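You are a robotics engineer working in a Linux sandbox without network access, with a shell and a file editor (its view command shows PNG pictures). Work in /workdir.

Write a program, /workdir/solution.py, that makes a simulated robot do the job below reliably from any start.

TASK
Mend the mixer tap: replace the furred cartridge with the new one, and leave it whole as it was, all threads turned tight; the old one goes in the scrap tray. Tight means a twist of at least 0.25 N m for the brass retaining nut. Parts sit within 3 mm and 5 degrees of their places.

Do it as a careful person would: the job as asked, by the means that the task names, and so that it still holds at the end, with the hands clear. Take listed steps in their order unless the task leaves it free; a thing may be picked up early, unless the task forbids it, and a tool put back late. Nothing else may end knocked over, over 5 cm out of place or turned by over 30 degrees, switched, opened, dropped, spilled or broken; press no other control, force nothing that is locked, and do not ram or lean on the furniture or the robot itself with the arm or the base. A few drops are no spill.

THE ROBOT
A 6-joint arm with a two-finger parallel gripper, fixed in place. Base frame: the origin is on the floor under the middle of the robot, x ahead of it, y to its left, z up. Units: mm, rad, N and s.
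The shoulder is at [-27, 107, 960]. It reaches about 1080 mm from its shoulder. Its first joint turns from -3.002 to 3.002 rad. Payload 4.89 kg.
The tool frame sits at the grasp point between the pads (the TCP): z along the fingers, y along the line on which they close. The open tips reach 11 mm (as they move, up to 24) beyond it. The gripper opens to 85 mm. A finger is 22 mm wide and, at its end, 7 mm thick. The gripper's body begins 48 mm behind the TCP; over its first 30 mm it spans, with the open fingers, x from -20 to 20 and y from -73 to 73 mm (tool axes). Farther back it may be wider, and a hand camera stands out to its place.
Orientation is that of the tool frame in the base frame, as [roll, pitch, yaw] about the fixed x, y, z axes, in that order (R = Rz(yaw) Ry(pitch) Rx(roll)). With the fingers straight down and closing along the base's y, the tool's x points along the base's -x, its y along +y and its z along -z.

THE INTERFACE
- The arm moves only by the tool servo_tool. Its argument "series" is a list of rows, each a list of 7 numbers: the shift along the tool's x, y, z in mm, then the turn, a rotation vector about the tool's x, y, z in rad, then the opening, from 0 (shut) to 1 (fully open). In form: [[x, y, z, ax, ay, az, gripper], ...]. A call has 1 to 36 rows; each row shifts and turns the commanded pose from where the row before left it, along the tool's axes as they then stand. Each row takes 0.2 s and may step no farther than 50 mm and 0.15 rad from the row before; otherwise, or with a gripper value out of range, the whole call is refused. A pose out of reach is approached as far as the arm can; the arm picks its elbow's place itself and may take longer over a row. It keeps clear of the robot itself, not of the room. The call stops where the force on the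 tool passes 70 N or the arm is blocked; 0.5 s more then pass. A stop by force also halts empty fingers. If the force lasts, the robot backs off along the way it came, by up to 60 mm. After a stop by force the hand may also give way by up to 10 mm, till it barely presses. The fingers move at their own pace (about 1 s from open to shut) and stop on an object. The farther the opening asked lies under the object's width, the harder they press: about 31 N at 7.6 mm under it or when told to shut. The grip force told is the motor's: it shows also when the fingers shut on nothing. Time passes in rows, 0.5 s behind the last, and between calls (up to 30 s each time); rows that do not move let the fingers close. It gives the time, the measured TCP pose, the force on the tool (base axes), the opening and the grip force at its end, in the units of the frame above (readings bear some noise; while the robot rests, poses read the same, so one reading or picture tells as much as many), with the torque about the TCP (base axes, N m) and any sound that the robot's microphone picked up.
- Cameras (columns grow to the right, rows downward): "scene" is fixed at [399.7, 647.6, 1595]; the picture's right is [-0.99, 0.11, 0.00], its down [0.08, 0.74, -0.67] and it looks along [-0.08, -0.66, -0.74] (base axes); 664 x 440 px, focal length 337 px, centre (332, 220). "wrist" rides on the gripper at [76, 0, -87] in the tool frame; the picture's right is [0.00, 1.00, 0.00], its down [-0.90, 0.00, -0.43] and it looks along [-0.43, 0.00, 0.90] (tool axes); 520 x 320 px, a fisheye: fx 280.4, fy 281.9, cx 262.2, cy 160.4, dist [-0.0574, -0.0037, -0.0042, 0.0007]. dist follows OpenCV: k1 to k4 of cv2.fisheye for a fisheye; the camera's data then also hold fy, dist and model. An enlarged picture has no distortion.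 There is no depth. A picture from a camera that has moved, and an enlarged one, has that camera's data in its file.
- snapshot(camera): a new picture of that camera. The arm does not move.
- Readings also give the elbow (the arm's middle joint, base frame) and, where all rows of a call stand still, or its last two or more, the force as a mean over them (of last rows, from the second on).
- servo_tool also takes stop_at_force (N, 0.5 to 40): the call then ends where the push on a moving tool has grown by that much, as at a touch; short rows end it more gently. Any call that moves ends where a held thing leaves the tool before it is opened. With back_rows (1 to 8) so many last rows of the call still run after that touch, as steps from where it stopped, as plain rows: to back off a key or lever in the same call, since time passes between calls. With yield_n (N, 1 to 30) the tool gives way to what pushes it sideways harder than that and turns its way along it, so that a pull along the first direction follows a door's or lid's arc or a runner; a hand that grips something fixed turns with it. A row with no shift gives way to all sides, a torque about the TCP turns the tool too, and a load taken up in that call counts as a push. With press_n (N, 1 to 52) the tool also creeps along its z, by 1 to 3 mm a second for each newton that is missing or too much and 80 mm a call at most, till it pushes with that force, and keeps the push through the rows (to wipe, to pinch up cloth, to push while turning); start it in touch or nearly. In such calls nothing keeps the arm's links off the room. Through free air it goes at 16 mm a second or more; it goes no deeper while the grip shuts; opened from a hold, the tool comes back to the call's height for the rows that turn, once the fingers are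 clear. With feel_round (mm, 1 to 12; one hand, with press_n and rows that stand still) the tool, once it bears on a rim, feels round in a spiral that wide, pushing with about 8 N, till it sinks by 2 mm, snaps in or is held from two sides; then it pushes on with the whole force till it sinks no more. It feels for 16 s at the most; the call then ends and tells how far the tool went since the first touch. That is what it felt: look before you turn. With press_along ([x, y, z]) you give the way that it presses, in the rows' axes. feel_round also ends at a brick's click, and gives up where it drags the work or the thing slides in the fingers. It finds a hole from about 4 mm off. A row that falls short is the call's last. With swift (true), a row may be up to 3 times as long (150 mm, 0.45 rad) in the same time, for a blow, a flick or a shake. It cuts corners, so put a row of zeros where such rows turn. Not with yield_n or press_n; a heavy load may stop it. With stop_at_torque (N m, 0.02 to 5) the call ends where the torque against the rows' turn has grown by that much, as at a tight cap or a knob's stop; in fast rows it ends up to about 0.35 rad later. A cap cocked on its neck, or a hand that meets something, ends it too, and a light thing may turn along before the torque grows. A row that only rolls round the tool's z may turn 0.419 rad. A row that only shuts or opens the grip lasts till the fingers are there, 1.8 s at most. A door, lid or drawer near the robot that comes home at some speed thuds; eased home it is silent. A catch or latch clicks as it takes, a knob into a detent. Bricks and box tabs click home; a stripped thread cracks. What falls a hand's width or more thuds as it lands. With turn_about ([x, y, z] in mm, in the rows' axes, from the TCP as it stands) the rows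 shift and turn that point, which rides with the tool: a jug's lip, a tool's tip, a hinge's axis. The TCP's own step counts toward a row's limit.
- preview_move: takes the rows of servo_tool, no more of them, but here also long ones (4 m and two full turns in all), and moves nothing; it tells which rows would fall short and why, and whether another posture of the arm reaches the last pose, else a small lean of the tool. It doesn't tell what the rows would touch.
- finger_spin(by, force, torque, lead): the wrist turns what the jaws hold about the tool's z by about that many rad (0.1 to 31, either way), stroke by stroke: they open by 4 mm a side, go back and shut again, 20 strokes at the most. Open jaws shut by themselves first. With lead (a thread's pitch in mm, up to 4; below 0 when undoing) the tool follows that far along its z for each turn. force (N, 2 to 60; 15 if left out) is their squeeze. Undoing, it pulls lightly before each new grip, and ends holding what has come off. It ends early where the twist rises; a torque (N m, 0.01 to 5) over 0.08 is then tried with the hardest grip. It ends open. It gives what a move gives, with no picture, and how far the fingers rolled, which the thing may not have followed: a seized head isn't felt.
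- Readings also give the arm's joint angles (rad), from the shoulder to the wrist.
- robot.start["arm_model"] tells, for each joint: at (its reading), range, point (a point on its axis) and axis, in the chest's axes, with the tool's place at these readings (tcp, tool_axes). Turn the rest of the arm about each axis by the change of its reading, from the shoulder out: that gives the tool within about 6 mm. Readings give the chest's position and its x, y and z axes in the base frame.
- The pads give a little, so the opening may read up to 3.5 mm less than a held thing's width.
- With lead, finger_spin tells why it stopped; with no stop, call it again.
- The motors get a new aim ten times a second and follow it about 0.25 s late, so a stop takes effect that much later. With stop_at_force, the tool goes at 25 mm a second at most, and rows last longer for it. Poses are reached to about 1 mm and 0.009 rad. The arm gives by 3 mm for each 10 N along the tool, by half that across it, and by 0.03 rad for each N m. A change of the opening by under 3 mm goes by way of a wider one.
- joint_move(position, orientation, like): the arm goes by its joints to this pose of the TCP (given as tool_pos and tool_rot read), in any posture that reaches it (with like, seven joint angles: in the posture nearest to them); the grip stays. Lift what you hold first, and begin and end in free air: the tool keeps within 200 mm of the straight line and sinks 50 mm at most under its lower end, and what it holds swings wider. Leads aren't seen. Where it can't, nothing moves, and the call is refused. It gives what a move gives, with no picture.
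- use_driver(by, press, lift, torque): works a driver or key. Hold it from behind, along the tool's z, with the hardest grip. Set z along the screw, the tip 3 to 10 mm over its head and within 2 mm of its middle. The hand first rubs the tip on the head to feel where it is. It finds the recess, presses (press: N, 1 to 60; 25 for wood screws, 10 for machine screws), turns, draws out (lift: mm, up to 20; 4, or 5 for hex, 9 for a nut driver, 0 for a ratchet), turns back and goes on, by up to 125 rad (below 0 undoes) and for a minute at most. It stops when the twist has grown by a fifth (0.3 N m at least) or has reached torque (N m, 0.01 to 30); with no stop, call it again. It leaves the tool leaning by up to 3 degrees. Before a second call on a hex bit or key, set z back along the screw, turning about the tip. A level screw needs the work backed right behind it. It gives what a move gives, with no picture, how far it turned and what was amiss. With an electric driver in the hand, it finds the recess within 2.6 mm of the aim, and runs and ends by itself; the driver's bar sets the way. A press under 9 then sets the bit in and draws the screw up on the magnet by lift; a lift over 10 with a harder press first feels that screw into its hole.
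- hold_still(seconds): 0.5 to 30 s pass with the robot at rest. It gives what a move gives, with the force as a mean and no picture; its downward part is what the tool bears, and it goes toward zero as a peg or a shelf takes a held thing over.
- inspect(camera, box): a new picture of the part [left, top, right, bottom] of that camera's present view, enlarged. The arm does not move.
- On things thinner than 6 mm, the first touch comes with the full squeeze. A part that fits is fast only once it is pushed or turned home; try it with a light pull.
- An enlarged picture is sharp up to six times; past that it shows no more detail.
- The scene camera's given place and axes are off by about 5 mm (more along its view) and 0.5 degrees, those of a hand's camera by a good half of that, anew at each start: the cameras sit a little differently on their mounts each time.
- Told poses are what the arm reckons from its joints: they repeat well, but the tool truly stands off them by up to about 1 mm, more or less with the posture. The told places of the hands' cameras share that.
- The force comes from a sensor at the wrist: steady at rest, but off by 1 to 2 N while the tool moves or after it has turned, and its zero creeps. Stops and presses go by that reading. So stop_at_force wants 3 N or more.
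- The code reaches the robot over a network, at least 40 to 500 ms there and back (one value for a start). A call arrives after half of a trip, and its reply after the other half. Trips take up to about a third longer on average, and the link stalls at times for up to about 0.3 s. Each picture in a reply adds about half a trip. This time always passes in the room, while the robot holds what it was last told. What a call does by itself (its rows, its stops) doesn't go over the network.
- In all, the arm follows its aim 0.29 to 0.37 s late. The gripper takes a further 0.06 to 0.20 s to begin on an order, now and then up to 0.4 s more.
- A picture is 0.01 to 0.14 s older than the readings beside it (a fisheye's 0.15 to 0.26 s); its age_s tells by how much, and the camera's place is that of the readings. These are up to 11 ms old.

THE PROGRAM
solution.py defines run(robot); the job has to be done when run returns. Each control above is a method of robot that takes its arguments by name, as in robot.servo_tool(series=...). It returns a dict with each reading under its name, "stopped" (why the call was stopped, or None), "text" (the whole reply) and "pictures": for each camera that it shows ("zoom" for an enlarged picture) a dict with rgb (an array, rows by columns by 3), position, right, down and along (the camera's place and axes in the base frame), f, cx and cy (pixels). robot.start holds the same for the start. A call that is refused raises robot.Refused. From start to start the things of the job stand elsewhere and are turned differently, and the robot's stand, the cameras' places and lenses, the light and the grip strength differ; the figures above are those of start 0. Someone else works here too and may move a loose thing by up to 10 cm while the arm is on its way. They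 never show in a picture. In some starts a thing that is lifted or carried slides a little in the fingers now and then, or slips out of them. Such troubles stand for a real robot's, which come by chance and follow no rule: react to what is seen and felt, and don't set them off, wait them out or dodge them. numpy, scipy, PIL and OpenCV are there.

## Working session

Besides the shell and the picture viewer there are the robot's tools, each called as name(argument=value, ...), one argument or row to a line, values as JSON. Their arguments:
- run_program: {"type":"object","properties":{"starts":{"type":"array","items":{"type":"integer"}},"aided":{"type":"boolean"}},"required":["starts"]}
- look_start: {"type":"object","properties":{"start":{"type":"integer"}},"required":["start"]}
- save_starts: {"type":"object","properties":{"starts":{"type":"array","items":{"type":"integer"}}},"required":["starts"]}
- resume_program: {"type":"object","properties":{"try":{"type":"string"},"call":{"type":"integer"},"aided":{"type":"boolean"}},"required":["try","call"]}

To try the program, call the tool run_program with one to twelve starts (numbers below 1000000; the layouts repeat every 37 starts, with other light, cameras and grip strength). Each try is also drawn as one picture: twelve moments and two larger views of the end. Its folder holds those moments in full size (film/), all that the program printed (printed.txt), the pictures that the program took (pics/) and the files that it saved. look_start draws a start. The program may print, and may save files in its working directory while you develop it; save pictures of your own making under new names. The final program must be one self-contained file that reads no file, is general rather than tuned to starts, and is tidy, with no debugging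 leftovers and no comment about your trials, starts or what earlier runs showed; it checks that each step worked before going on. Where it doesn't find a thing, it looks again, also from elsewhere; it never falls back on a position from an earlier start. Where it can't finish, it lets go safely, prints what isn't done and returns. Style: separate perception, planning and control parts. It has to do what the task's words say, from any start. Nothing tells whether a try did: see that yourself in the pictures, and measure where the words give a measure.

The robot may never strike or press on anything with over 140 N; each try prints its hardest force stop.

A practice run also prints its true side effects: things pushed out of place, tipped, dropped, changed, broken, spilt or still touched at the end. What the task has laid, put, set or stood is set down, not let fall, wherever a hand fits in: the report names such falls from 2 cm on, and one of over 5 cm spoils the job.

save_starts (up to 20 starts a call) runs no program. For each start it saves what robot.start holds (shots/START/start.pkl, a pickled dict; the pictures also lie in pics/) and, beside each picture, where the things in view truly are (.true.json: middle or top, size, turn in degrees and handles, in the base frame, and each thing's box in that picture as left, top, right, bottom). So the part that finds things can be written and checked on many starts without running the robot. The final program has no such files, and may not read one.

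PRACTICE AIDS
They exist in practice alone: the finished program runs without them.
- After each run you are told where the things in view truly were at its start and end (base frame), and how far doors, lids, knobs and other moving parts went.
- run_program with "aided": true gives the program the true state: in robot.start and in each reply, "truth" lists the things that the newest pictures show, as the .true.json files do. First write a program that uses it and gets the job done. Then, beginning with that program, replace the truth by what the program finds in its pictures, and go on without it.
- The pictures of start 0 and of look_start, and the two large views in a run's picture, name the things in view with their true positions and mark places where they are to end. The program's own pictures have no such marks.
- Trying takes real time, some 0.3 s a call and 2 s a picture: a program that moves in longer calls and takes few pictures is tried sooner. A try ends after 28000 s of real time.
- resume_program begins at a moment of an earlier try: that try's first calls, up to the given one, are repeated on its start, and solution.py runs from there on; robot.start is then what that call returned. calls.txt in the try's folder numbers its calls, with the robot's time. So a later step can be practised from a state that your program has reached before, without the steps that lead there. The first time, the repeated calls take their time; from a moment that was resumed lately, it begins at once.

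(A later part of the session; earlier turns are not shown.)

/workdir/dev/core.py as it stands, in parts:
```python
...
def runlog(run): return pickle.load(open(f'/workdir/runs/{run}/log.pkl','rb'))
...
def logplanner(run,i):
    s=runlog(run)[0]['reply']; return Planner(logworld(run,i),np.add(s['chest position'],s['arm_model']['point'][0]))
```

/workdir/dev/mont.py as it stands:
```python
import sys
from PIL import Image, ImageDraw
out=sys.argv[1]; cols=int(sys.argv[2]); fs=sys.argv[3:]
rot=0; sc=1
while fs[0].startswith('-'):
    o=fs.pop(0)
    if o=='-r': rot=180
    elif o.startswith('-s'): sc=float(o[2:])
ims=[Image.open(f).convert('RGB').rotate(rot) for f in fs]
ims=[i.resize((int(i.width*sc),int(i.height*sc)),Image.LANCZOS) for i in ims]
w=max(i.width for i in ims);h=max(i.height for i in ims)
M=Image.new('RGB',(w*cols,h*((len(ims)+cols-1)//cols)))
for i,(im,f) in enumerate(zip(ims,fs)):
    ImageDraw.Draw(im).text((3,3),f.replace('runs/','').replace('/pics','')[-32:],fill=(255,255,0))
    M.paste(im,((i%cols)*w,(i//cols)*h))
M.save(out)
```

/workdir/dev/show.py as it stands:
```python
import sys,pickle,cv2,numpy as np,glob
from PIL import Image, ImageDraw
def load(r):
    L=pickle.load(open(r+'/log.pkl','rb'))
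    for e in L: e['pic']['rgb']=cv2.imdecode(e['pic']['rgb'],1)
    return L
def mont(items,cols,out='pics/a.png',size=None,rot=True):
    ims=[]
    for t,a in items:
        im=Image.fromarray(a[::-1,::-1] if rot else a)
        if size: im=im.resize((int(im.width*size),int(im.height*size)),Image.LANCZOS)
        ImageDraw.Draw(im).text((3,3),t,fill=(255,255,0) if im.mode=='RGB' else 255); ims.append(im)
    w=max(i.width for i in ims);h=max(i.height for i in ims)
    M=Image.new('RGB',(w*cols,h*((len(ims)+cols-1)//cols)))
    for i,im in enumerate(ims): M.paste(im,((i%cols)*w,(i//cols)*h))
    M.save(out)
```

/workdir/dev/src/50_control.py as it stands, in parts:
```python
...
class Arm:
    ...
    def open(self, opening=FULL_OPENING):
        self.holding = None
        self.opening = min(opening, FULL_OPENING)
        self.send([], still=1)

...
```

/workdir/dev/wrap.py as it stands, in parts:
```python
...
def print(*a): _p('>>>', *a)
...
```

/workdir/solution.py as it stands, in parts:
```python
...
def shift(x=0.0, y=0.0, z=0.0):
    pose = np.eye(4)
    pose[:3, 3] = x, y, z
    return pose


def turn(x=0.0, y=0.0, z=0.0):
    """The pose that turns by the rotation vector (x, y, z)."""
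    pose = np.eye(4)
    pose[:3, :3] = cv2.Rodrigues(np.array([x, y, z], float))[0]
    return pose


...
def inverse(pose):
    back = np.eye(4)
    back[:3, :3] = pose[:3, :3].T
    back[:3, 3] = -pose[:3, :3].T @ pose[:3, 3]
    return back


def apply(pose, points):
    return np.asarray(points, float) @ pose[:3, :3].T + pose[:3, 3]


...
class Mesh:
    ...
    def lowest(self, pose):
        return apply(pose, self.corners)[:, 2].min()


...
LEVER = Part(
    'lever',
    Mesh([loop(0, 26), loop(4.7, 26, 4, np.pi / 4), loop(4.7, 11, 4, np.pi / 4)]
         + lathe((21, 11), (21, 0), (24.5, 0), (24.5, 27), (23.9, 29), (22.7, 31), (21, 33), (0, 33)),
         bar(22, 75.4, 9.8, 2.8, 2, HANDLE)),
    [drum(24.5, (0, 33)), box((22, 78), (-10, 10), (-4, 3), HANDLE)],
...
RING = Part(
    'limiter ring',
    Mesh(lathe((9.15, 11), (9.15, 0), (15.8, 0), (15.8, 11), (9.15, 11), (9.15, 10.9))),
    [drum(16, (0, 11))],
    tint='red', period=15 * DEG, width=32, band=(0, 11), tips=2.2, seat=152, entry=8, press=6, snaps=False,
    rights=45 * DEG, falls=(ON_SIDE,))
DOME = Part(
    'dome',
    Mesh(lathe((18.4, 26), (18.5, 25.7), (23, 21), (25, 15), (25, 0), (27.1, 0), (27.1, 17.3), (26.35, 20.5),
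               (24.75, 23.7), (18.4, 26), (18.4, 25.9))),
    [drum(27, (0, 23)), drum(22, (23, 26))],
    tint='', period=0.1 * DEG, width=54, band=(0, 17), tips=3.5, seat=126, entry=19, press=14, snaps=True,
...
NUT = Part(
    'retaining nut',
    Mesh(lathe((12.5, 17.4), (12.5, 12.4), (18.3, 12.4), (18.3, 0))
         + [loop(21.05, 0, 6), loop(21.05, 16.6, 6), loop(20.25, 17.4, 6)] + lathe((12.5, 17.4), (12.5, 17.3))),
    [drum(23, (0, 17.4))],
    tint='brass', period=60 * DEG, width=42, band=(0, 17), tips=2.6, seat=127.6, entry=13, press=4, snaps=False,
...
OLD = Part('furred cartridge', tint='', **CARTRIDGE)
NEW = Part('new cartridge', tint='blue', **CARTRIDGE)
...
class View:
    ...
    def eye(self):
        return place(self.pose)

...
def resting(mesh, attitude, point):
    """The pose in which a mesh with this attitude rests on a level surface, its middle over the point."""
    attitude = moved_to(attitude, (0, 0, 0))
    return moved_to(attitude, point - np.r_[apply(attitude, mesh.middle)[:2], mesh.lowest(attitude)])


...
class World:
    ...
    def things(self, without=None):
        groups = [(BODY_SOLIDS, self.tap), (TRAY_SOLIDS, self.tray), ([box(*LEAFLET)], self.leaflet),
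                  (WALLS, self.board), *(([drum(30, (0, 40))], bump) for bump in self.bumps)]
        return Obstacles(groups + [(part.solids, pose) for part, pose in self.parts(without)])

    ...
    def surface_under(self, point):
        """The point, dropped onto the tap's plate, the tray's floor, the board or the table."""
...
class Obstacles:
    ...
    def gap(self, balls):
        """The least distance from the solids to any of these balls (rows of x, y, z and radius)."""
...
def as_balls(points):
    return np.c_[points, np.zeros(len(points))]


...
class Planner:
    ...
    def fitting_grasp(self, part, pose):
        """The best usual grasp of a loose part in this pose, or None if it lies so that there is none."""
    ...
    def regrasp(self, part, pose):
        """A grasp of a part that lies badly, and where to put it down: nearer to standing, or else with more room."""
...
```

View /workdir/dev/o.png

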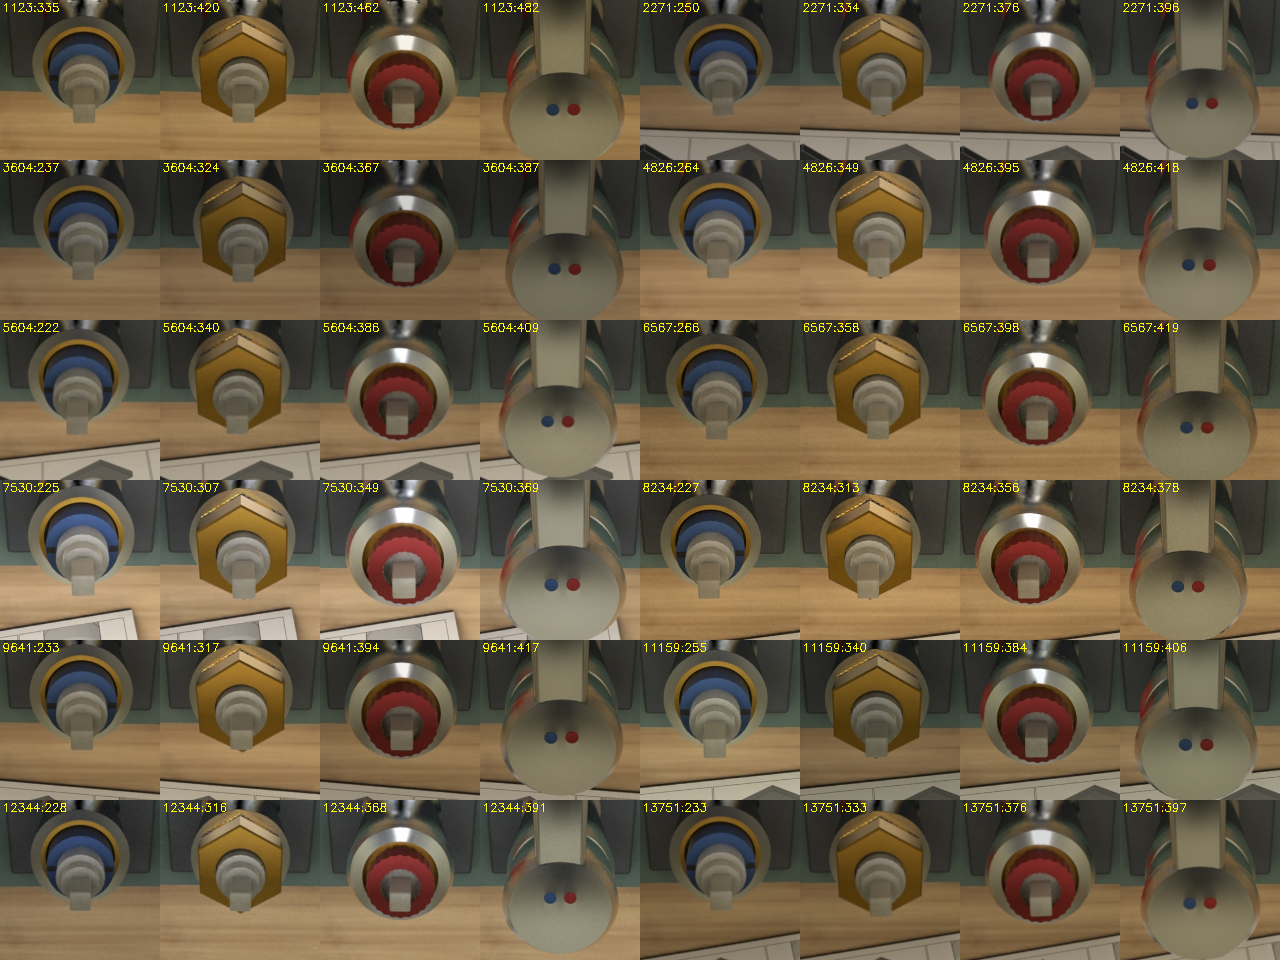

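run_program(
  starts=[18525,28775,37064,48609,59229,74770,92531,148032,259033,407034,629035,925036],
)

```text
start 18525: the program ran to its end; ended at 646 s after 336 calls; force stops 0; side effects: none; picture: runs/032_start18525/film.png
truly, at the start (base frame, mm): new cartridge middle [682.0, -391.0, 789.0], turned 71.0 degrees; chrome dome cover middle [852.0, -321.0, 888.0], turned -135.0 degrees; tap lever middle [834.0, -303.0, 923.0], turned -135.0 degrees; scrap tray top [794.0, -438.0, 753.0], turned 138.0 degrees
truly, at the end (base frame, mm): chrome dome cover middle [853.0, -322.0, 888.0], turned -135.0 degrees; tap lever middle [834.0, -304.0, 923.0], turned -135.0 degrees; furred cartridge middle [793.0, -438.0, 793.0], turned -135.0 degrees; scrap tray top [794.0, -438.0, 753.0], turned 138.0 degrees; scrap tray middle [794.0, -438.0, 764.0], turned 138.0 degrees; mixer tap body middle [836.0, -305.0, 812.0], turned -135.0 degrees; tap repair work board middle [835.0, -304.0, 744.0], turned -135.0 degrees; mixer tap leaflet middle [1035.0, -577.0, 873.0], turned -118.0 degrees; parcel work board middle [891.0, -360.0, 602.0], turned -135.0 degrees
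Done: find the tap.
Done: measure the workplace.
Done: stand the new cartridge ready.
Done: take off the lever.
Done: take off the limiter ring.
Done: take off the dome.
Done: take off the retaining nut.
Done: put the furred cartridge in the scrap tray.
Done: fit the new cartridge.
The nut was tightened to 0.46 N m.
Done: fit the retaining nut.
Done: fit the dome.
Done: fit the limiter ring.
Done: fit the lever.
Done: see that the furred cartridge is still in the tray.

start 28775: the program ran to its end; ended at 674 s after 338 calls; force stops 0; side effects: none; picture: runs/032_start28775/film.png
truly, at the start (base frame, mm): new cartridge middle [710.0, -313.0, 780.0], turned 120.0 degrees; chrome dome cover middle [817.0, -428.0, 888.0], turned -135.0 degrees; tap lever middle [799.0, -410.0, 923.0], turned -135.0 degrees; scrap tray top [712.0, -525.0, 753.0], turned -78.0 degrees
truly, at the end (base frame, mm): chrome dome cover middle [818.0, -427.0, 888.0], turned -146.0 degrees; tap lever middle [800.0, -409.0, 923.0], turned -136.0 degrees; furred cartridge middle [713.0, -524.0, 793.0], turned -135.0 degrees; scrap tray top [713.0, -525.0, 753.0], turned -78.0 degrees; scrap tray middle [713.0, -525.0, 764.0], turned -78.0 degrees; mixer tap body middle [801.0, -410.0, 812.0], turned -135.0 degrees; tap repair work board middle [800.0, -410.0, 744.0], turned -135.0 degrees; mixer tap leaflet middle [1007.0, -620.0, 873.0], turned -149.0 degrees; parcel work board middle [856.0, -467.0, 602.0], turned -135.0 degrees
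Done: find the tap.
Done: measure the workplace.
Done: stand the new cartridge ready.
Done: take off the lever.
Done: take off the limiter ring.
Done: take off the dome.
Done: take off the retaining nut.
Done: put the furred cartridge in the scrap tray.
Done: fit the new cartridge.
The nut was tightened to 0.48 N m.
Done: fit the retaining nut.
Done: fit the dome.
Done: fit the limiter ring.
Done: fit the lever.
Done: see that the furred cartridge is still in the tray.

start 37064: the program ran to its end; ended at 714 s after 341 calls; force stops 0; side effects: none; picture: runs/032_start37064/film.png
truly, at the start (base frame, mm): new cartridge middle [659.0, -293.0, 780.0], turned -89.0 degrees; chrome dome cover middle [817.0, -357.0, 888.0], turned -135.0 degrees; tap lever middle [799.0, -339.0, 923.0], turned -135.0 degrees; scrap tray top [760.0, -474.0, 753.0], turned -41.0 degrees
truly, at the end (base frame, mm): chrome dome cover middle [818.0, -357.0, 888.0], turned -136.0 degrees; tap lever middle [799.0, -339.0, 923.0], turned -135.0 degrees; furred cartridge middle [761.0, -474.0, 793.0], turned -134.0 degrees; scrap tray top [761.0, -474.0, 753.0], turned -41.0 degrees; scrap tray middle [761.0, -474.0, 764.0], turned -41.0 degrees; mixer tap body middle [801.0, -340.0, 812.0], turned -135.0 degrees; tap repair work board middle [800.0, -339.0, 744.0], turned -135.0 degrees; mixer tap leaflet middle [1052.0, -519.0, 873.0], turned -140.0 degrees; parcel work board middle [856.0, -396.0, 602.0], turned -135.0 degrees
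Done: find the tap.
Done: measure the workplace.
Done: stand the new cartridge ready.
Done: take off the lever.
Done: take off the limiter ring.
Done: take off the dome.
Done: take off the retaining nut.
Done: put the furred cartridge in the scrap tray.
Done: fit the new cartridge.
The nut was tightened to 0.62 N m.
Done: fit the retaining nut.
Done: fit the dome.
Done: fit the limiter ring.
Done: fit the lever.
Done: see that the furred cartridge is still in the tray.

start 48609: the program ran to its end; ended at 681 s after 359 calls; force stops 0; side effects: none; picture: runs/032_start48609/film.png
truly, at the start (base frame, mm): new cartridge middle [861.0, 275.0, 789.0], turned 132.0 degrees; chrome dome cover middle [830.0, 375.0, 888.0], turned -90.0 degrees; tap lever middle [804.0, 375.0, 923.0], turned -90.0 degrees; scrap tray top [707.0, 194.0, 753.0], turned 113.0 degrees
truly, at the end (base frame, mm): chrome dome cover middle [829.0, 375.0, 888.0], turned -83.0 degrees; tap lever middle [803.0, 375.0, 923.0], turned -90.0 degrees; furred cartridge middle [722.0, 188.0, 793.0], turned -70.0 degrees; scrap tray top [707.0, 194.0, 753.0], turned 113.0 degrees; scrap tray middle [707.0, 194.0, 764.0], turned 113.0 degrees; mixer tap body middle [805.0, 375.0, 812.0], turned -90.0 degrees; tap repair work board middle [805.0, 375.0, 744.0], turned -90.0 degrees; mixer tap leaflet middle [1100.0, 255.0, 873.0], turned -103.0 degrees
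Done: find the tap.
Done: measure the workplace.
Done: stand the new cartridge ready.
Done: take off the lever.
Done: take off the limiter ring.
Done: take off the dome.
Done: take off the retaining nut.
Done: put the furred cartridge in the scrap tray.
Done: fit the new cartridge.
Setback (fit the retaining nut): the part has slipped from the fingers.
The nut was tightened to 0.53 N m.
Done: fit the retaining nut.
Done: fit the dome.
Done: fit the limiter ring.
Done: fit the lever.
Done: see that the furred cartridge is still in the tray.

start 59229: the program ran to its end; ended at 668 s after 329 calls; force stops 0; side effects: none; picture: runs/032_start59229/film.png
truly, at the start (base frame, mm): new cartridge middle [775.0, -390.0, 789.0], turned 136.0 degrees; chrome dome cover middle [852.0, -322.0, 888.0], turned -135.0 degrees; tap lever middle [834.0, -304.0, 923.0], turned -135.0 degrees; scrap tray top [669.0, -412.0, 753.0], turned 135.0 degrees
truly, at the end (base frame, mm): chrome dome cover middle [854.0, -322.0, 888.0], turned -135.0 degrees; tap lever middle [836.0, -304.0, 923.0], turned -134.0 degrees; furred cartridge middle [667.0, -408.0, 793.0], turned -135.0 degrees; scrap tray top [670.0, -412.0, 753.0], turned 134.0 degrees; scrap tray middle [670.0, -412.0, 764.0], turned 134.0 degrees; mixer tap body middle [838.0, -306.0, 812.0], turned -135.0 degrees; tap repair work board middle [835.0, -304.0, 744.0], turned -135.0 degrees; mixer tap leaflet middle [1050.0, -567.0, 873.0], turned -141.0 degrees
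Done: find the tap.
Done: measure the workplace.
Done: stand the new cartridge ready.
Done: take off the lever.
Done: take off the limiter ring.
Done: take off the dome.
Done: take off the retaining nut.
Done: put the furred cartridge in the scrap tray.
Done: fit the new cartridge.
The nut was tightened to 0.55 N m.
Done: fit the retaining nut.
Done: fit the dome.
Done: fit the limiter ring.
Done: fit the lever.
Done: see that the furred cartridge is still in the tray.

start 74770: the program ran to its end; ended at 706 s after 356 calls; force stops 0; side effects: none; picture: runs/032_start74770/film.png
truly, at the start (base frame, mm): new cartridge middle [639.0, 213.0, 758.0], turned -84.0 degrees; chrome dome cover middle [830.0, 375.0, 888.0], turned -90.0 degrees; tap lever middle [804.0, 375.0, 923.0], turned -90.0 degrees; scrap tray top [844.0, 212.0, 753.0], turned -45.0 degrees
truly, at the end (base frame, mm): chrome dome cover middle [829.0, 375.0, 888.0], turned -90.0 degrees; tap lever middle [804.0, 376.0, 923.0], turned -91.0 degrees; furred cartridge middle [843.0, 212.0, 793.0], turned -90.0 degrees; scrap tray top [844.0, 212.0, 753.0], turned -45.0 degrees; scrap tray middle [844.0, 212.0, 764.0], turned -45.0 degrees; mixer tap body middle [806.0, 375.0, 812.0], turned -90.0 degrees; tap repair work board middle [805.0, 375.0, 744.0], turned -90.0 degrees; mixer tap leaflet middle [1121.0, 307.0, 873.0], turned -97.0 degrees
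Done: find the tap.
Done: measure the workplace.
Done: stand the new cartridge ready.
Done: take off the lever.
Done: take off the limiter ring.
Done: take off the dome.
Done: take off the retaining nut.
Done: put the furred cartridge in the scrap tray.
Done: fit the new cartridge.
The nut was tightened to 0.48 N m.
Done: fit the retaining nut.
Done: fit the dome.
Done: fit the limiter ring.
Done: fit the lever.
Done: see that the furred cartridge is still in the tray.

start 92531: the program ran to its end; ended at 686 s after 335 calls; force stops 0; side effects: none; picture: runs/032_start92531/film.png
truly, at the start (base frame, mm): new cartridge middle [695.0, -329.0, 789.0], turned 120.0 degrees; chrome dome cover middle [852.0, -321.0, 888.0], turned -135.0 degrees; tap lever middle [834.0, -303.0, 923.0], turned -135.0 degrees; scrap tray top [764.0, -440.0, 753.0], turned 115.0 degrees
truly, at the end (base frame, mm): chrome dome cover middle [854.0, -322.0, 888.0], turned -135.0 degrees; tap lever middle [836.0, -304.0, 923.0], turned -135.0 degrees; furred cartridge middle [765.0, -439.0, 793.0], turned -135.0 degrees; scrap tray top [764.0, -440.0, 753.0], turned 115.0 degrees; scrap tray middle [764.0, -440.0, 764.0], turned 115.0 degrees; mixer tap body middle [837.0, -305.0, 812.0], turned -135.0 degrees; tap repair work board middle [835.0, -304.0, 744.0], turned -135.0 degrees; mixer tap leaflet middle [1047.0, -528.0, 873.0], turned -136.0 degrees
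Done: find the tap.
Done: measure the workplace.
Done: stand the new cartridge ready.
Done: take off the lever.
Done: take off the limiter ring.
Done: take off the dome.
Done: take off the retaining nut.
Done: put the furred cartridge in the scrap tray.
Done: fit the new cartridge.
The nut was tightened to 0.43 N m.
Done: fit the retaining nut.
Done: fit the dome.
Done: fit the limiter ring.
Done: fit the lever.
Done: see that the furred cartridge is still in the tray.

start 148032: the program ran to its end; ended at 787 s after 334 calls; force stops 0; side effects: none; picture: runs/032_start148032/film.png
truly, at the start (base frame, mm): new cartridge middle [543.0, -435.0, 789.0], turned -11.0 degrees; chrome dome cover middle [746.0, -357.0, 888.0], turned -135.0 degrees; tap lever middle [728.0, -339.0, 923.0], turned -135.0 degrees; scrap tray top [649.0, -483.0, 753.0], turned 143.0 degrees
truly, at the end (base frame, mm): chrome dome cover middle [746.0, -356.0, 888.0], turned -134.0 degrees; tap lever middle [728.0, -338.0, 923.0], turned -135.0 degrees; furred cartridge middle [649.0, -484.0, 793.0], turned -135.0 degrees; scrap tray top [649.0, -483.0, 753.0], turned 143.0 degrees; scrap tray middle [649.0, -483.0, 764.0], turned 143.0 degrees; mixer tap body middle [729.0, -339.0, 812.0], turned -135.0 degrees; tap repair work board middle [728.0, -339.0, 744.0], turned -135.0 degrees; mixer tap leaflet middle [884.0, -608.0, 873.0], turned -123.0 degrees
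Done: find the tap.
Done: measure the workplace.
Done: stand the new cartridge ready.
Done: take off the lever.
Done: take off the limiter ring.
Done: take off the dome.
Done: take off the retaining nut.
Done: put the furred cartridge in the scrap tray.
Done: fit the new cartridge.
The nut was tightened to 0.48 N m.
Done: fit the retaining nut.
Done: fit the dome.
Done: fit the limiter ring.
Done: fit the lever.
Done: see that the furred cartridge is still in the tray.

start 259033: the program ran to its end; ended at 719 s after 333 calls; force stops 0; side effects: none; picture: runs/032_start259033/film.png
truly, at the start (base frame, mm): new cartridge middle [735.0, 219.0, 789.0], turned 106.0 degrees; chrome dome cover middle [830.0, 375.0, 888.0], turned -90.0 degrees; tap lever middle [804.0, 375.0, 923.0], turned -90.0 degrees; scrap tray top [845.0, 180.0, 753.0], turned -90.0 degrees
truly, at the end (base frame, mm): chrome dome cover middle [828.0, 376.0, 888.0], turned -90.0 degrees; tap lever middle [803.0, 376.0, 923.0], turned -91.0 degrees; furred cartridge middle [844.0, 181.0, 793.0], turned -90.0 degrees; scrap tray top [844.0, 180.0, 753.0], turned -90.0 degrees; scrap tray middle [844.0, 180.0, 764.0], turned -90.0 degrees; mixer tap body middle [805.0, 376.0, 812.0], turned -90.0 degrees; tap repair work board middle [804.0, 375.0, 744.0], turned -90.0 degrees; mixer tap leaflet middle [1104.0, 347.0, 873.0], turned -98.0 degrees
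Done: find the tap.
Done: measure the workplace.
Done: stand the new cartridge ready.
Done: take off the lever.
Done: take off the limiter ring.
Done: take off the dome.
Done: take off the retaining nut.
Done: put the furred cartridge in the scrap tray.
Done: fit the new cartridge.
The nut was tightened to 0.46 N m.
Done: fit the retaining nut.
Done: fit the dome.
Done: fit the limiter ring.
Done: fit the lever.
Done: see that the furred cartridge is still in the tray.

start 407034: the program ran to its end; ended at 676 s after 348 calls; force stops 0; side effects: none; picture: runs/032_start407034/film.png
truly, at the start (base frame, mm): new cartridge middle [722.0, 240.0, 789.0], turned -147.0 degrees; chrome dome cover middle [830.0, 375.0, 888.0], turned -90.0 degrees; tap lever middle [804.0, 375.0, 923.0], turned -90.0 degrees; scrap tray top [845.0, 180.0, 753.0], turned -90.0 degrees
truly, at the end (base frame, mm): chrome dome cover middle [832.0, 377.0, 888.0], turned 81.0 degrees; tap lever middle [806.0, 377.0, 923.0], turned -90.0 degrees; furred cartridge middle [846.0, 182.0, 793.0], turned -91.0 degrees; scrap tray top [846.0, 181.0, 753.0], turned -90.0 degrees; scrap tray middle [846.0, 181.0, 764.0], turned -90.0 degrees; mixer tap body middle [808.0, 377.0, 812.0], turned -90.0 degrees; tap repair work board middle [806.0, 376.0, 744.0], turned -90.0 degrees; mixer tap leaflet middle [1136.0, 411.0, 873.0], turned -90.0 degrees
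Done: find the tap.
Done: measure the workplace.
Done: stand the new cartridge ready.
Done: take off the lever.
Done: take off the limiter ring.
Setback (take off the dome): the part has slipped from the fingers.
Done: take off the dome.
Done: take off the retaining nut.
Done: put the furred cartridge in the scrap tray.
Done: fit the new cartridge.
Setback (fit the retaining nut): the part has slipped from the fingers.
The nut was tightened to 0.41 N m.
Done: fit the retaining nut.
Done: fit the dome.
Done: fit the limiter ring.
Done: fit the lever.
Done: see that the furred cartridge is still in the tray.

start 629035: the program ran to its end; ended at 921 s after 440 calls; force stops 0; side effects: none; picture: runs/032_start629035/film.png
truly, at the start (base frame, mm): new cartridge middle [509.0, -352.0, 780.0], turned 18.0 degrees; chrome dome cover middle [781.0, -321.0, 888.0], turned -135.0 degrees; tap lever middle [763.0, -303.0, 923.0], turned -135.0 degrees; scrap tray top [641.0, -368.0, 753.0], turned 135.0 degrees
truly, at the end (base frame, mm): new cartridge middle [783.0, -322.0, 887.0], turned 44.0 degrees; heat limiter ring middle [782.0, -322.0, 906.0], turned -135.0 degrees; chrome dome cover middle [783.0, -322.0, 888.0], turned -135.0 degrees; tap lever middle [774.0, -236.0, 779.0], turned 93.0 degrees; furred cartridge middle [639.0, -365.0, 793.0], turned -134.0 degrees; scrap tray top [642.0, -368.0, 753.0], turned 135.0 degrees; mixer tap body middle [766.0, -305.0, 812.0], turned -135.0 degrees; tap repair work board middle [764.0, -304.0, 744.0], turned -135.0 degrees; scrap tray middle [642.0, -368.0, 764.0], turned 135.0 degrees
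Done: find the tap.
Done: measure the workplace.
Done: stand the new cartridge ready.
Done: take off the lever.
Done: take off the limiter ring.
Done: take off the dome.
Done: take off the retaining nut.
Done: put the furred cartridge in the scrap tray.
Done: fit the new cartridge.
The nut was tightened to 0.42 N m.
Done: fit the retaining nut.
Done: fit the dome.
Done: fit the limiter ring.
Setback (fit the lever): the lever has moved too far in the fingers.
Setback (fit the lever): the part has slipped from the fingers.
Setback (fit the lever): the lever lies where the hand cannot get at it.
Setback (fit the lever): the lever lies where the hand cannot get at it.
Setback (fit the lever): the lever lies where the hand cannot get at it.
Setback (fit the lever): the lever lies where the hand cannot get at it.
Setback (fit the lever): the lever lies where the hand cannot get at it.
Setback (fit the lever): the lever lies where the hand cannot get at it.
Stopped: it went wrong too often. Not done: fit the lever; see that the furred cartridge is still in the tray.

start 925036: the program ran to its end; ended at 818 s after 412 calls; force stops 0; side effects: none; picture: runs/032_start925036/film.png
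truly, at the start (base frame, mm): new cartridge middle [729.0, -226.0, 780.0], turned -16.0 degrees; chrome dome cover middle [852.0, -321.0, 888.0], turned -135.0 degrees; tap lever middle [834.0, -303.0, 923.0], turned -135.0 degrees; scrap tray top [741.0, -407.0, 753.0], turned -154.0 degrees
truly, at the end (base frame, mm): chrome dome cover middle [852.0, -321.0, 888.0], turned 0.0 degrees; tap lever middle [834.0, -303.0, 923.0], turned -134.0 degrees; furred cartridge middle [741.0, -406.0, 793.0], turned -135.0 degrees; scrap tray top [741.0, -407.0, 753.0], turned -154.0 degrees; scrap tray middle [741.0, -407.0, 764.0], turned -154.0 degrees; mixer tap body middle [836.0, -304.0, 812.0], turned -135.0 degrees; tap repair work board middle [835.0, -304.0, 744.0], turned -135.0 degrees; mixer tap leaflet middle [987.0, -463.0, 873.0], turned -136.0 degrees; parcel work board middle [891.0, -360.0, 602.0], turned -135.0 degrees
Done: find the tap.
Done: measure the workplace.
Done: stand the new cartridge ready.
Done: take off the lever.
Done: take off the limiter ring.
Done: take off the dome.
Done: take off the retaining nut.
Done: put the furred cartridge in the scrap tray.
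Done: fit the new cartridge.
The nut was tightened to 0.45 N m.
Done: fit the retaining nut.
Setback (fit the dome): the part has slipped from the fingers.
Setback (fit the dome): the fingers closed to 39 mm on a part of 54 mm.
Done: fit the dome.
Done: fit the limiter ring.
Done: fit the lever.
Done: see that the furred cartridge is still in the tray.
```

```bash
cd /workdir/runs/032_start629035; ls pics/*.png | tail -32 | xargs -n1 basename | tr '\n' ' '; cd /workdir/dev; python mont.py o.png 4 -s0.5 $(ls ../runs/032_start629035/pics/*.png | tail -20 | head -12); python -c "
from PIL import Image; print(Image.open('o.png').size)"; cat wrap.py
```

```text
275_zoom.png 280_zoom.png 290_zoom.png 353_zoom.png 355_zoom.png 366_zoom.png 375_zoom.png 378_zoom.png 388_zoom.png 398_zoom.png 400_zoom.png 410_zoom.png 422_zoom.png 424_zoom.png 426_zoom.png 440_zoom.png 442_zoom.png 445_wrist.png 447_wrist.png 449_wrist.png 451_zoom.png 453_zoom.png 458_zoom.png 460_zoom.png 466_zoom.png 468_zoom.png 473_zoom.png 475_zoom.png 480_zoom.png 483_zoom.png 488_zoom.png 490_zoom.png (1040, 780)


# ---------------- development tracing (not part of the final program)
import pickle as _pk, time as _tm, traceback as _tb
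np.set_printoptions(precision=1, suppress=True, linewidth=200)
_LOG = []; _OUT = []; _J = [None]; _LASTT = {}
def _p(*a): _OUT.append(' '.join(str(x) for x in a))
_print = print
def print(*a): _p('>>>', *a)
def _ps(T):
    if T is None: return 'None'
    w = _J[0].world
    L = inverse(w.board) @ T if w.board is not None else T
    return f'{place(T)} b{place(L)} h{heading(L)/DEG:.1f} l{lean(T)/DEG:.1f}'
def _fmt(v):
    if isinstance(v, Part): return v.name
    if isinstance(v, Fit): return f'Fit({_ps(v.pose)} q={v.quality:.2f}/{v.weakest:.2f} seen={v.seen:.0f})'
    if isinstance(v, Grasp): return f'Grasp({place(v.in_part)} z{v.in_part[:3,2].round(2).tolist()} y{v.in_part[:3,1].round(2).tolist()} {v.opening:.0f})'
    if isinstance(v, np.ndarray): return _ps(v) if v.shape == (4, 4) and length(place(v)) > 400 else (f'{place(v)} r{rotation_vector(v)/DEG}' if v.shape == (4, 4) else str(v.ravel()[:8]))
    if isinstance(v, tuple): return '(' + ', '.join(map(_fmt, v)) + ')'
    if isinstance(v, float): return f'{v:.2f}'
    if v is None or isinstance(v, (bool, int, str, np.bool_)): return str(v)
    return '.'
def _trace(owner, name):
    f = owner[name] if isinstance(owner, dict) else getattr(owner, name)
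    def g(*a, **k):
        t = _tm.process_time(); r = f(*a, **k)
        _p(f'  * {name}', *[x.name for x in a if isinstance(x, Part)], '->', _fmt(r), f'{_tm.process_time()-t:.1f}s')
        if isinstance(r, Fit) and _LOG: _LOG[-1].setdefault('fits', []).append((name, ([x.name for x in a if isinstance(x, Part)] + ['tap'])[0], r.pose, r.quality))
        return r
    owner.__setitem__(name, g) if isinstance(owner, dict) else setattr(owner, name, g)
for _n in 'find_board find_leaflet find_tray solve_mount fit_standing fit_anyhow fit_held fit_on_tap fit_tap fit_roughly'.split():
    if _n in globals(): _trace(globals(), _n)
for _c, _ns in ((Planner, 'fitting_grasp regrasp tray_pose'), (Lookout, 'check_tap examine'), (Handler, 'touch_board')):
    for _n in _ns.split(): _trace(_c, _n)
class _Proxy:
    def __init__(s, robot): s._r = robot; s.start = robot.start; s.Refused = robot.Refused; s._log('start', {}, robot.start)
    def _log(s, name, kw, d):
        e = dict(d); e['pictures'] = {c: dict(p, rgb=cv2.imencode('.png', p['rgb'])[1]) for c, p in (d.get('pictures') or {}).items()}
        w = _J[0].world if _J[0] else None
        st = None if w is None else dict(board=w.board, tap=w.tap, tray=w.tray, leaflet=w.leaflet, fitted={p.name: v for p, v in w.fitted.items()}, loose={p.name: v for p, v in w.loose.items()}, held=w.held and w.held.name, in_hand=w.in_hand, mount=_J[0].arm.mount, cast=_J[0].arm.cast, pose=_J[0].arm.pose, width=_J[0].arm.width, opening=_J[0].arm.opening)
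        _LOG.append(dict(name=name, kw=kw, reply=e, state=st))
        who = '/'.join([f.name for f in _tb.extract_stack()[:-2] if f.name not in ('g', 'send', 'follow', 'move', '<lambda>')][-2:])
        if name == 'servo_tool':
            S = np.array(kw['series']); o = {k: v for k, v in kw.items() if k != 'series'}
            _p(f"[{len(_LOG)-1}] {who} n{len(S)} {o or ''} t={d['clock']} p={d['tool_pos']} F={d['ft_force']} Tz={d['torque'][2]} w={d['width']} j6={d['joint angles'][-1]}", d.get('heard') or '', (d['stopped'] or '')[:110], 'OUT OF REACH' if 'out of reach' in d['text'] else '')
        else: _p(f'[{len(_LOG)-1}] {who} {name}')
        for t in d.get('truth') or []:
            if 'centre' in t and name != 'servo_tool':
                k = (t['centre'], t['yaw'], t['tilt'])
                if _LASTT.get(t['name']) != k: _LASTT[t['name']] = k; _p('     TRUE', t['name'], *k, t['foot_top_z'])
    def __getattr__(s, name):
        def call(**kw):
            d = getattr(s._r, name)(**kw); s._log(name, kw, d); return d
        return call
def _main(job): job.run()
def run(robot):
    try:
        _J[0] = Job(_Proxy(robot)); _main(_J[0])
    except BaseException: _p('>>> CRASH', _tb.format_exc())
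    finally:
        _pk.dump(_LOG, open('log.pkl', 'wb')); open('trace.txt', 'w').write('\n'.join(_OUT) + '\n')
        for l in _OUT:
            if l.startswith('>>>') and not l.startswith('>>> Done') and not ('slipped' in l and 'SALT' in globals()): _print(l[4:][-900:])
        _print('calls', len(_LOG), 'cpu', round(_tm.process_time()))
```

View /workdir/dev/o.png

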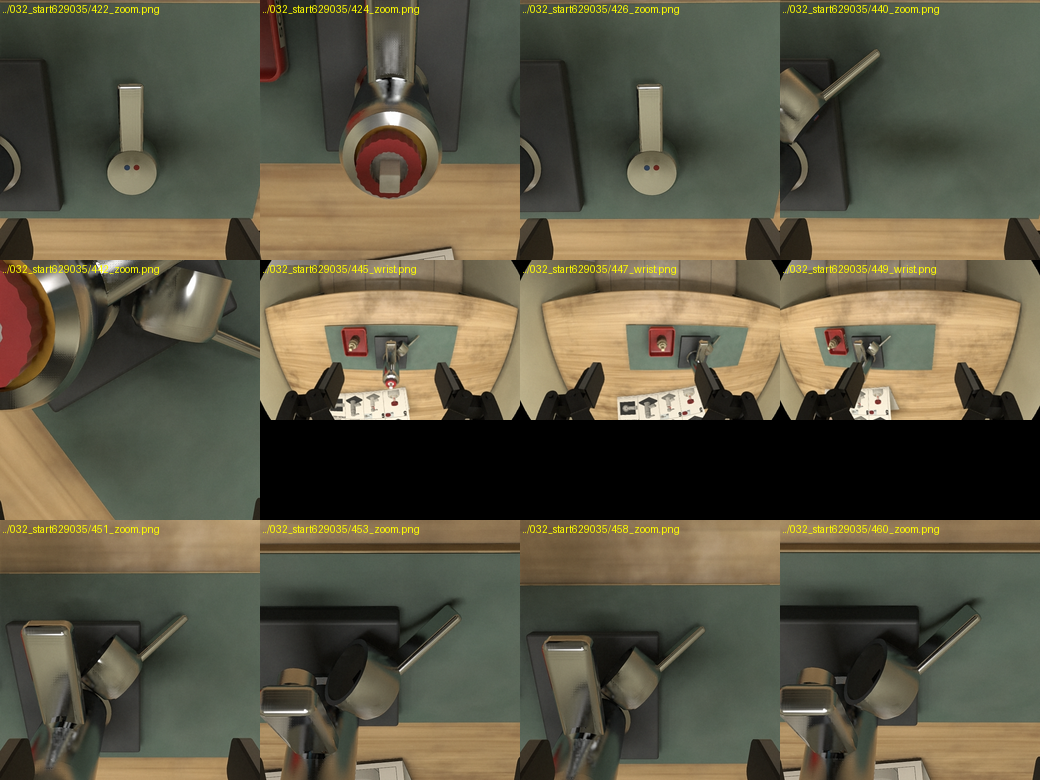

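```bash
cd /workdir/dev; cp -r src src_032; cp ../solution.py solution_032.py; cat > mc.py <<'E'
# Monte-Carlo: parts lying near the tap; which can be grasped / nudged
from core import *
import time, collections
rng=np.random.default_rng(int(sys.argv[1])); N=int(sys.argv[2]); runs=['030_start112','030_start116','030_start119','030_start113']
base={r:logplanner(r,len(runlog(r))-1) for r in runs}
under={LEVER:(NEW,NUT,DOME,RING),RING:(NEW,NUT,DOME),DOME:(NEW,NUT),NUT:(NEW,),NEW:()}
def sample_pose(P,part):
    w=P.world; things=w.things(without=part)
    while True:
        atts=[np.eye(4),*part.falls]; k=rng.integers(len(atts)); a=rng.uniform(0,6.28); r=31+part.width/2+rng.uniform(-8,25)
        pt=w.surface_under(apply(w.tap,(r*np.cos(a),r*np.sin(a),0)))
        pose=resting(part.mesh,turn(z=rng.uniform(0,6.28))@atts[k],pt)
        if things.gap(as_balls(apply(shift(z=1)@pose,np.r_[part.mesh.corners,part.mesh.ends.mean(1)])))>0: return k,pose
def can(P,part,pose):
    if P.fitting_grasp(part,pose): return True
    try: return bool(P.regrasp(part,pose))
    except Setback: return False
for part in (LEVER,RING,DOME,NUT,NEW):
    C=collections.Counter(); tm=0
    for n in range(N):
        P=base[runs[n%4]]; w=P.world; w.fitted={p:shift(z=p.seat) for p in under[part]}
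        w.loose={OLD:w.loose[OLD]}; k,pose=sample_pose(P,part); res='stuck'
        for i in range(4):
            w.loose[part]=pose
            if can(P,part,pose): res=f'ok{i}'; break
            if not hasattr(P,'nudge'): break
            t=time.process_time(); r=P.nudge(part,pose); tm=max(tm,time.process_time()-t)
            if r is None:
                res=f'nonudge{i}'
                if 'v' in sys.argv: print('   ',part.name,k,apply(inverse(w.tap)@pose,(0,0,np.mean(part.band))).round(),(inverse(w.tap)@pose)[:3,2])
                break
            pose=shift(*r[2])@pose if len(r)>2 else pose
            pose=resting(part.mesh,pose,w.surface_under(apply(pose,part.mesh.middle)))
            while w.things(without=part).gap(as_balls(apply(shift(z=1)@pose,part.mesh.corners)))<-1 and part.mesh.lowest(pose)<w.level+14: pose=shift(z=1)@pose
        C[res]+=1
    print(part.name,dict(sorted(C.items())),f'{tm:.1f}s',flush=True)
E
time OMP_NUM_THREADS=1 python mc.py 1 40
```

```text
lever {'ok0': 34, 'stuck': 6} 0.0s
limiter ring {'ok0': 29, 'stuck': 11} 0.0s
dome {'ok0': 39, 'stuck': 1} 0.0s
retaining nut {'ok0': 34, 'stuck': 6} 0.0s
new cartridge {'ok0': 32, 'stuck': 8} 0.0s
real	9m1.311s
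user	8m55.175s
sys	0m0.290s
```

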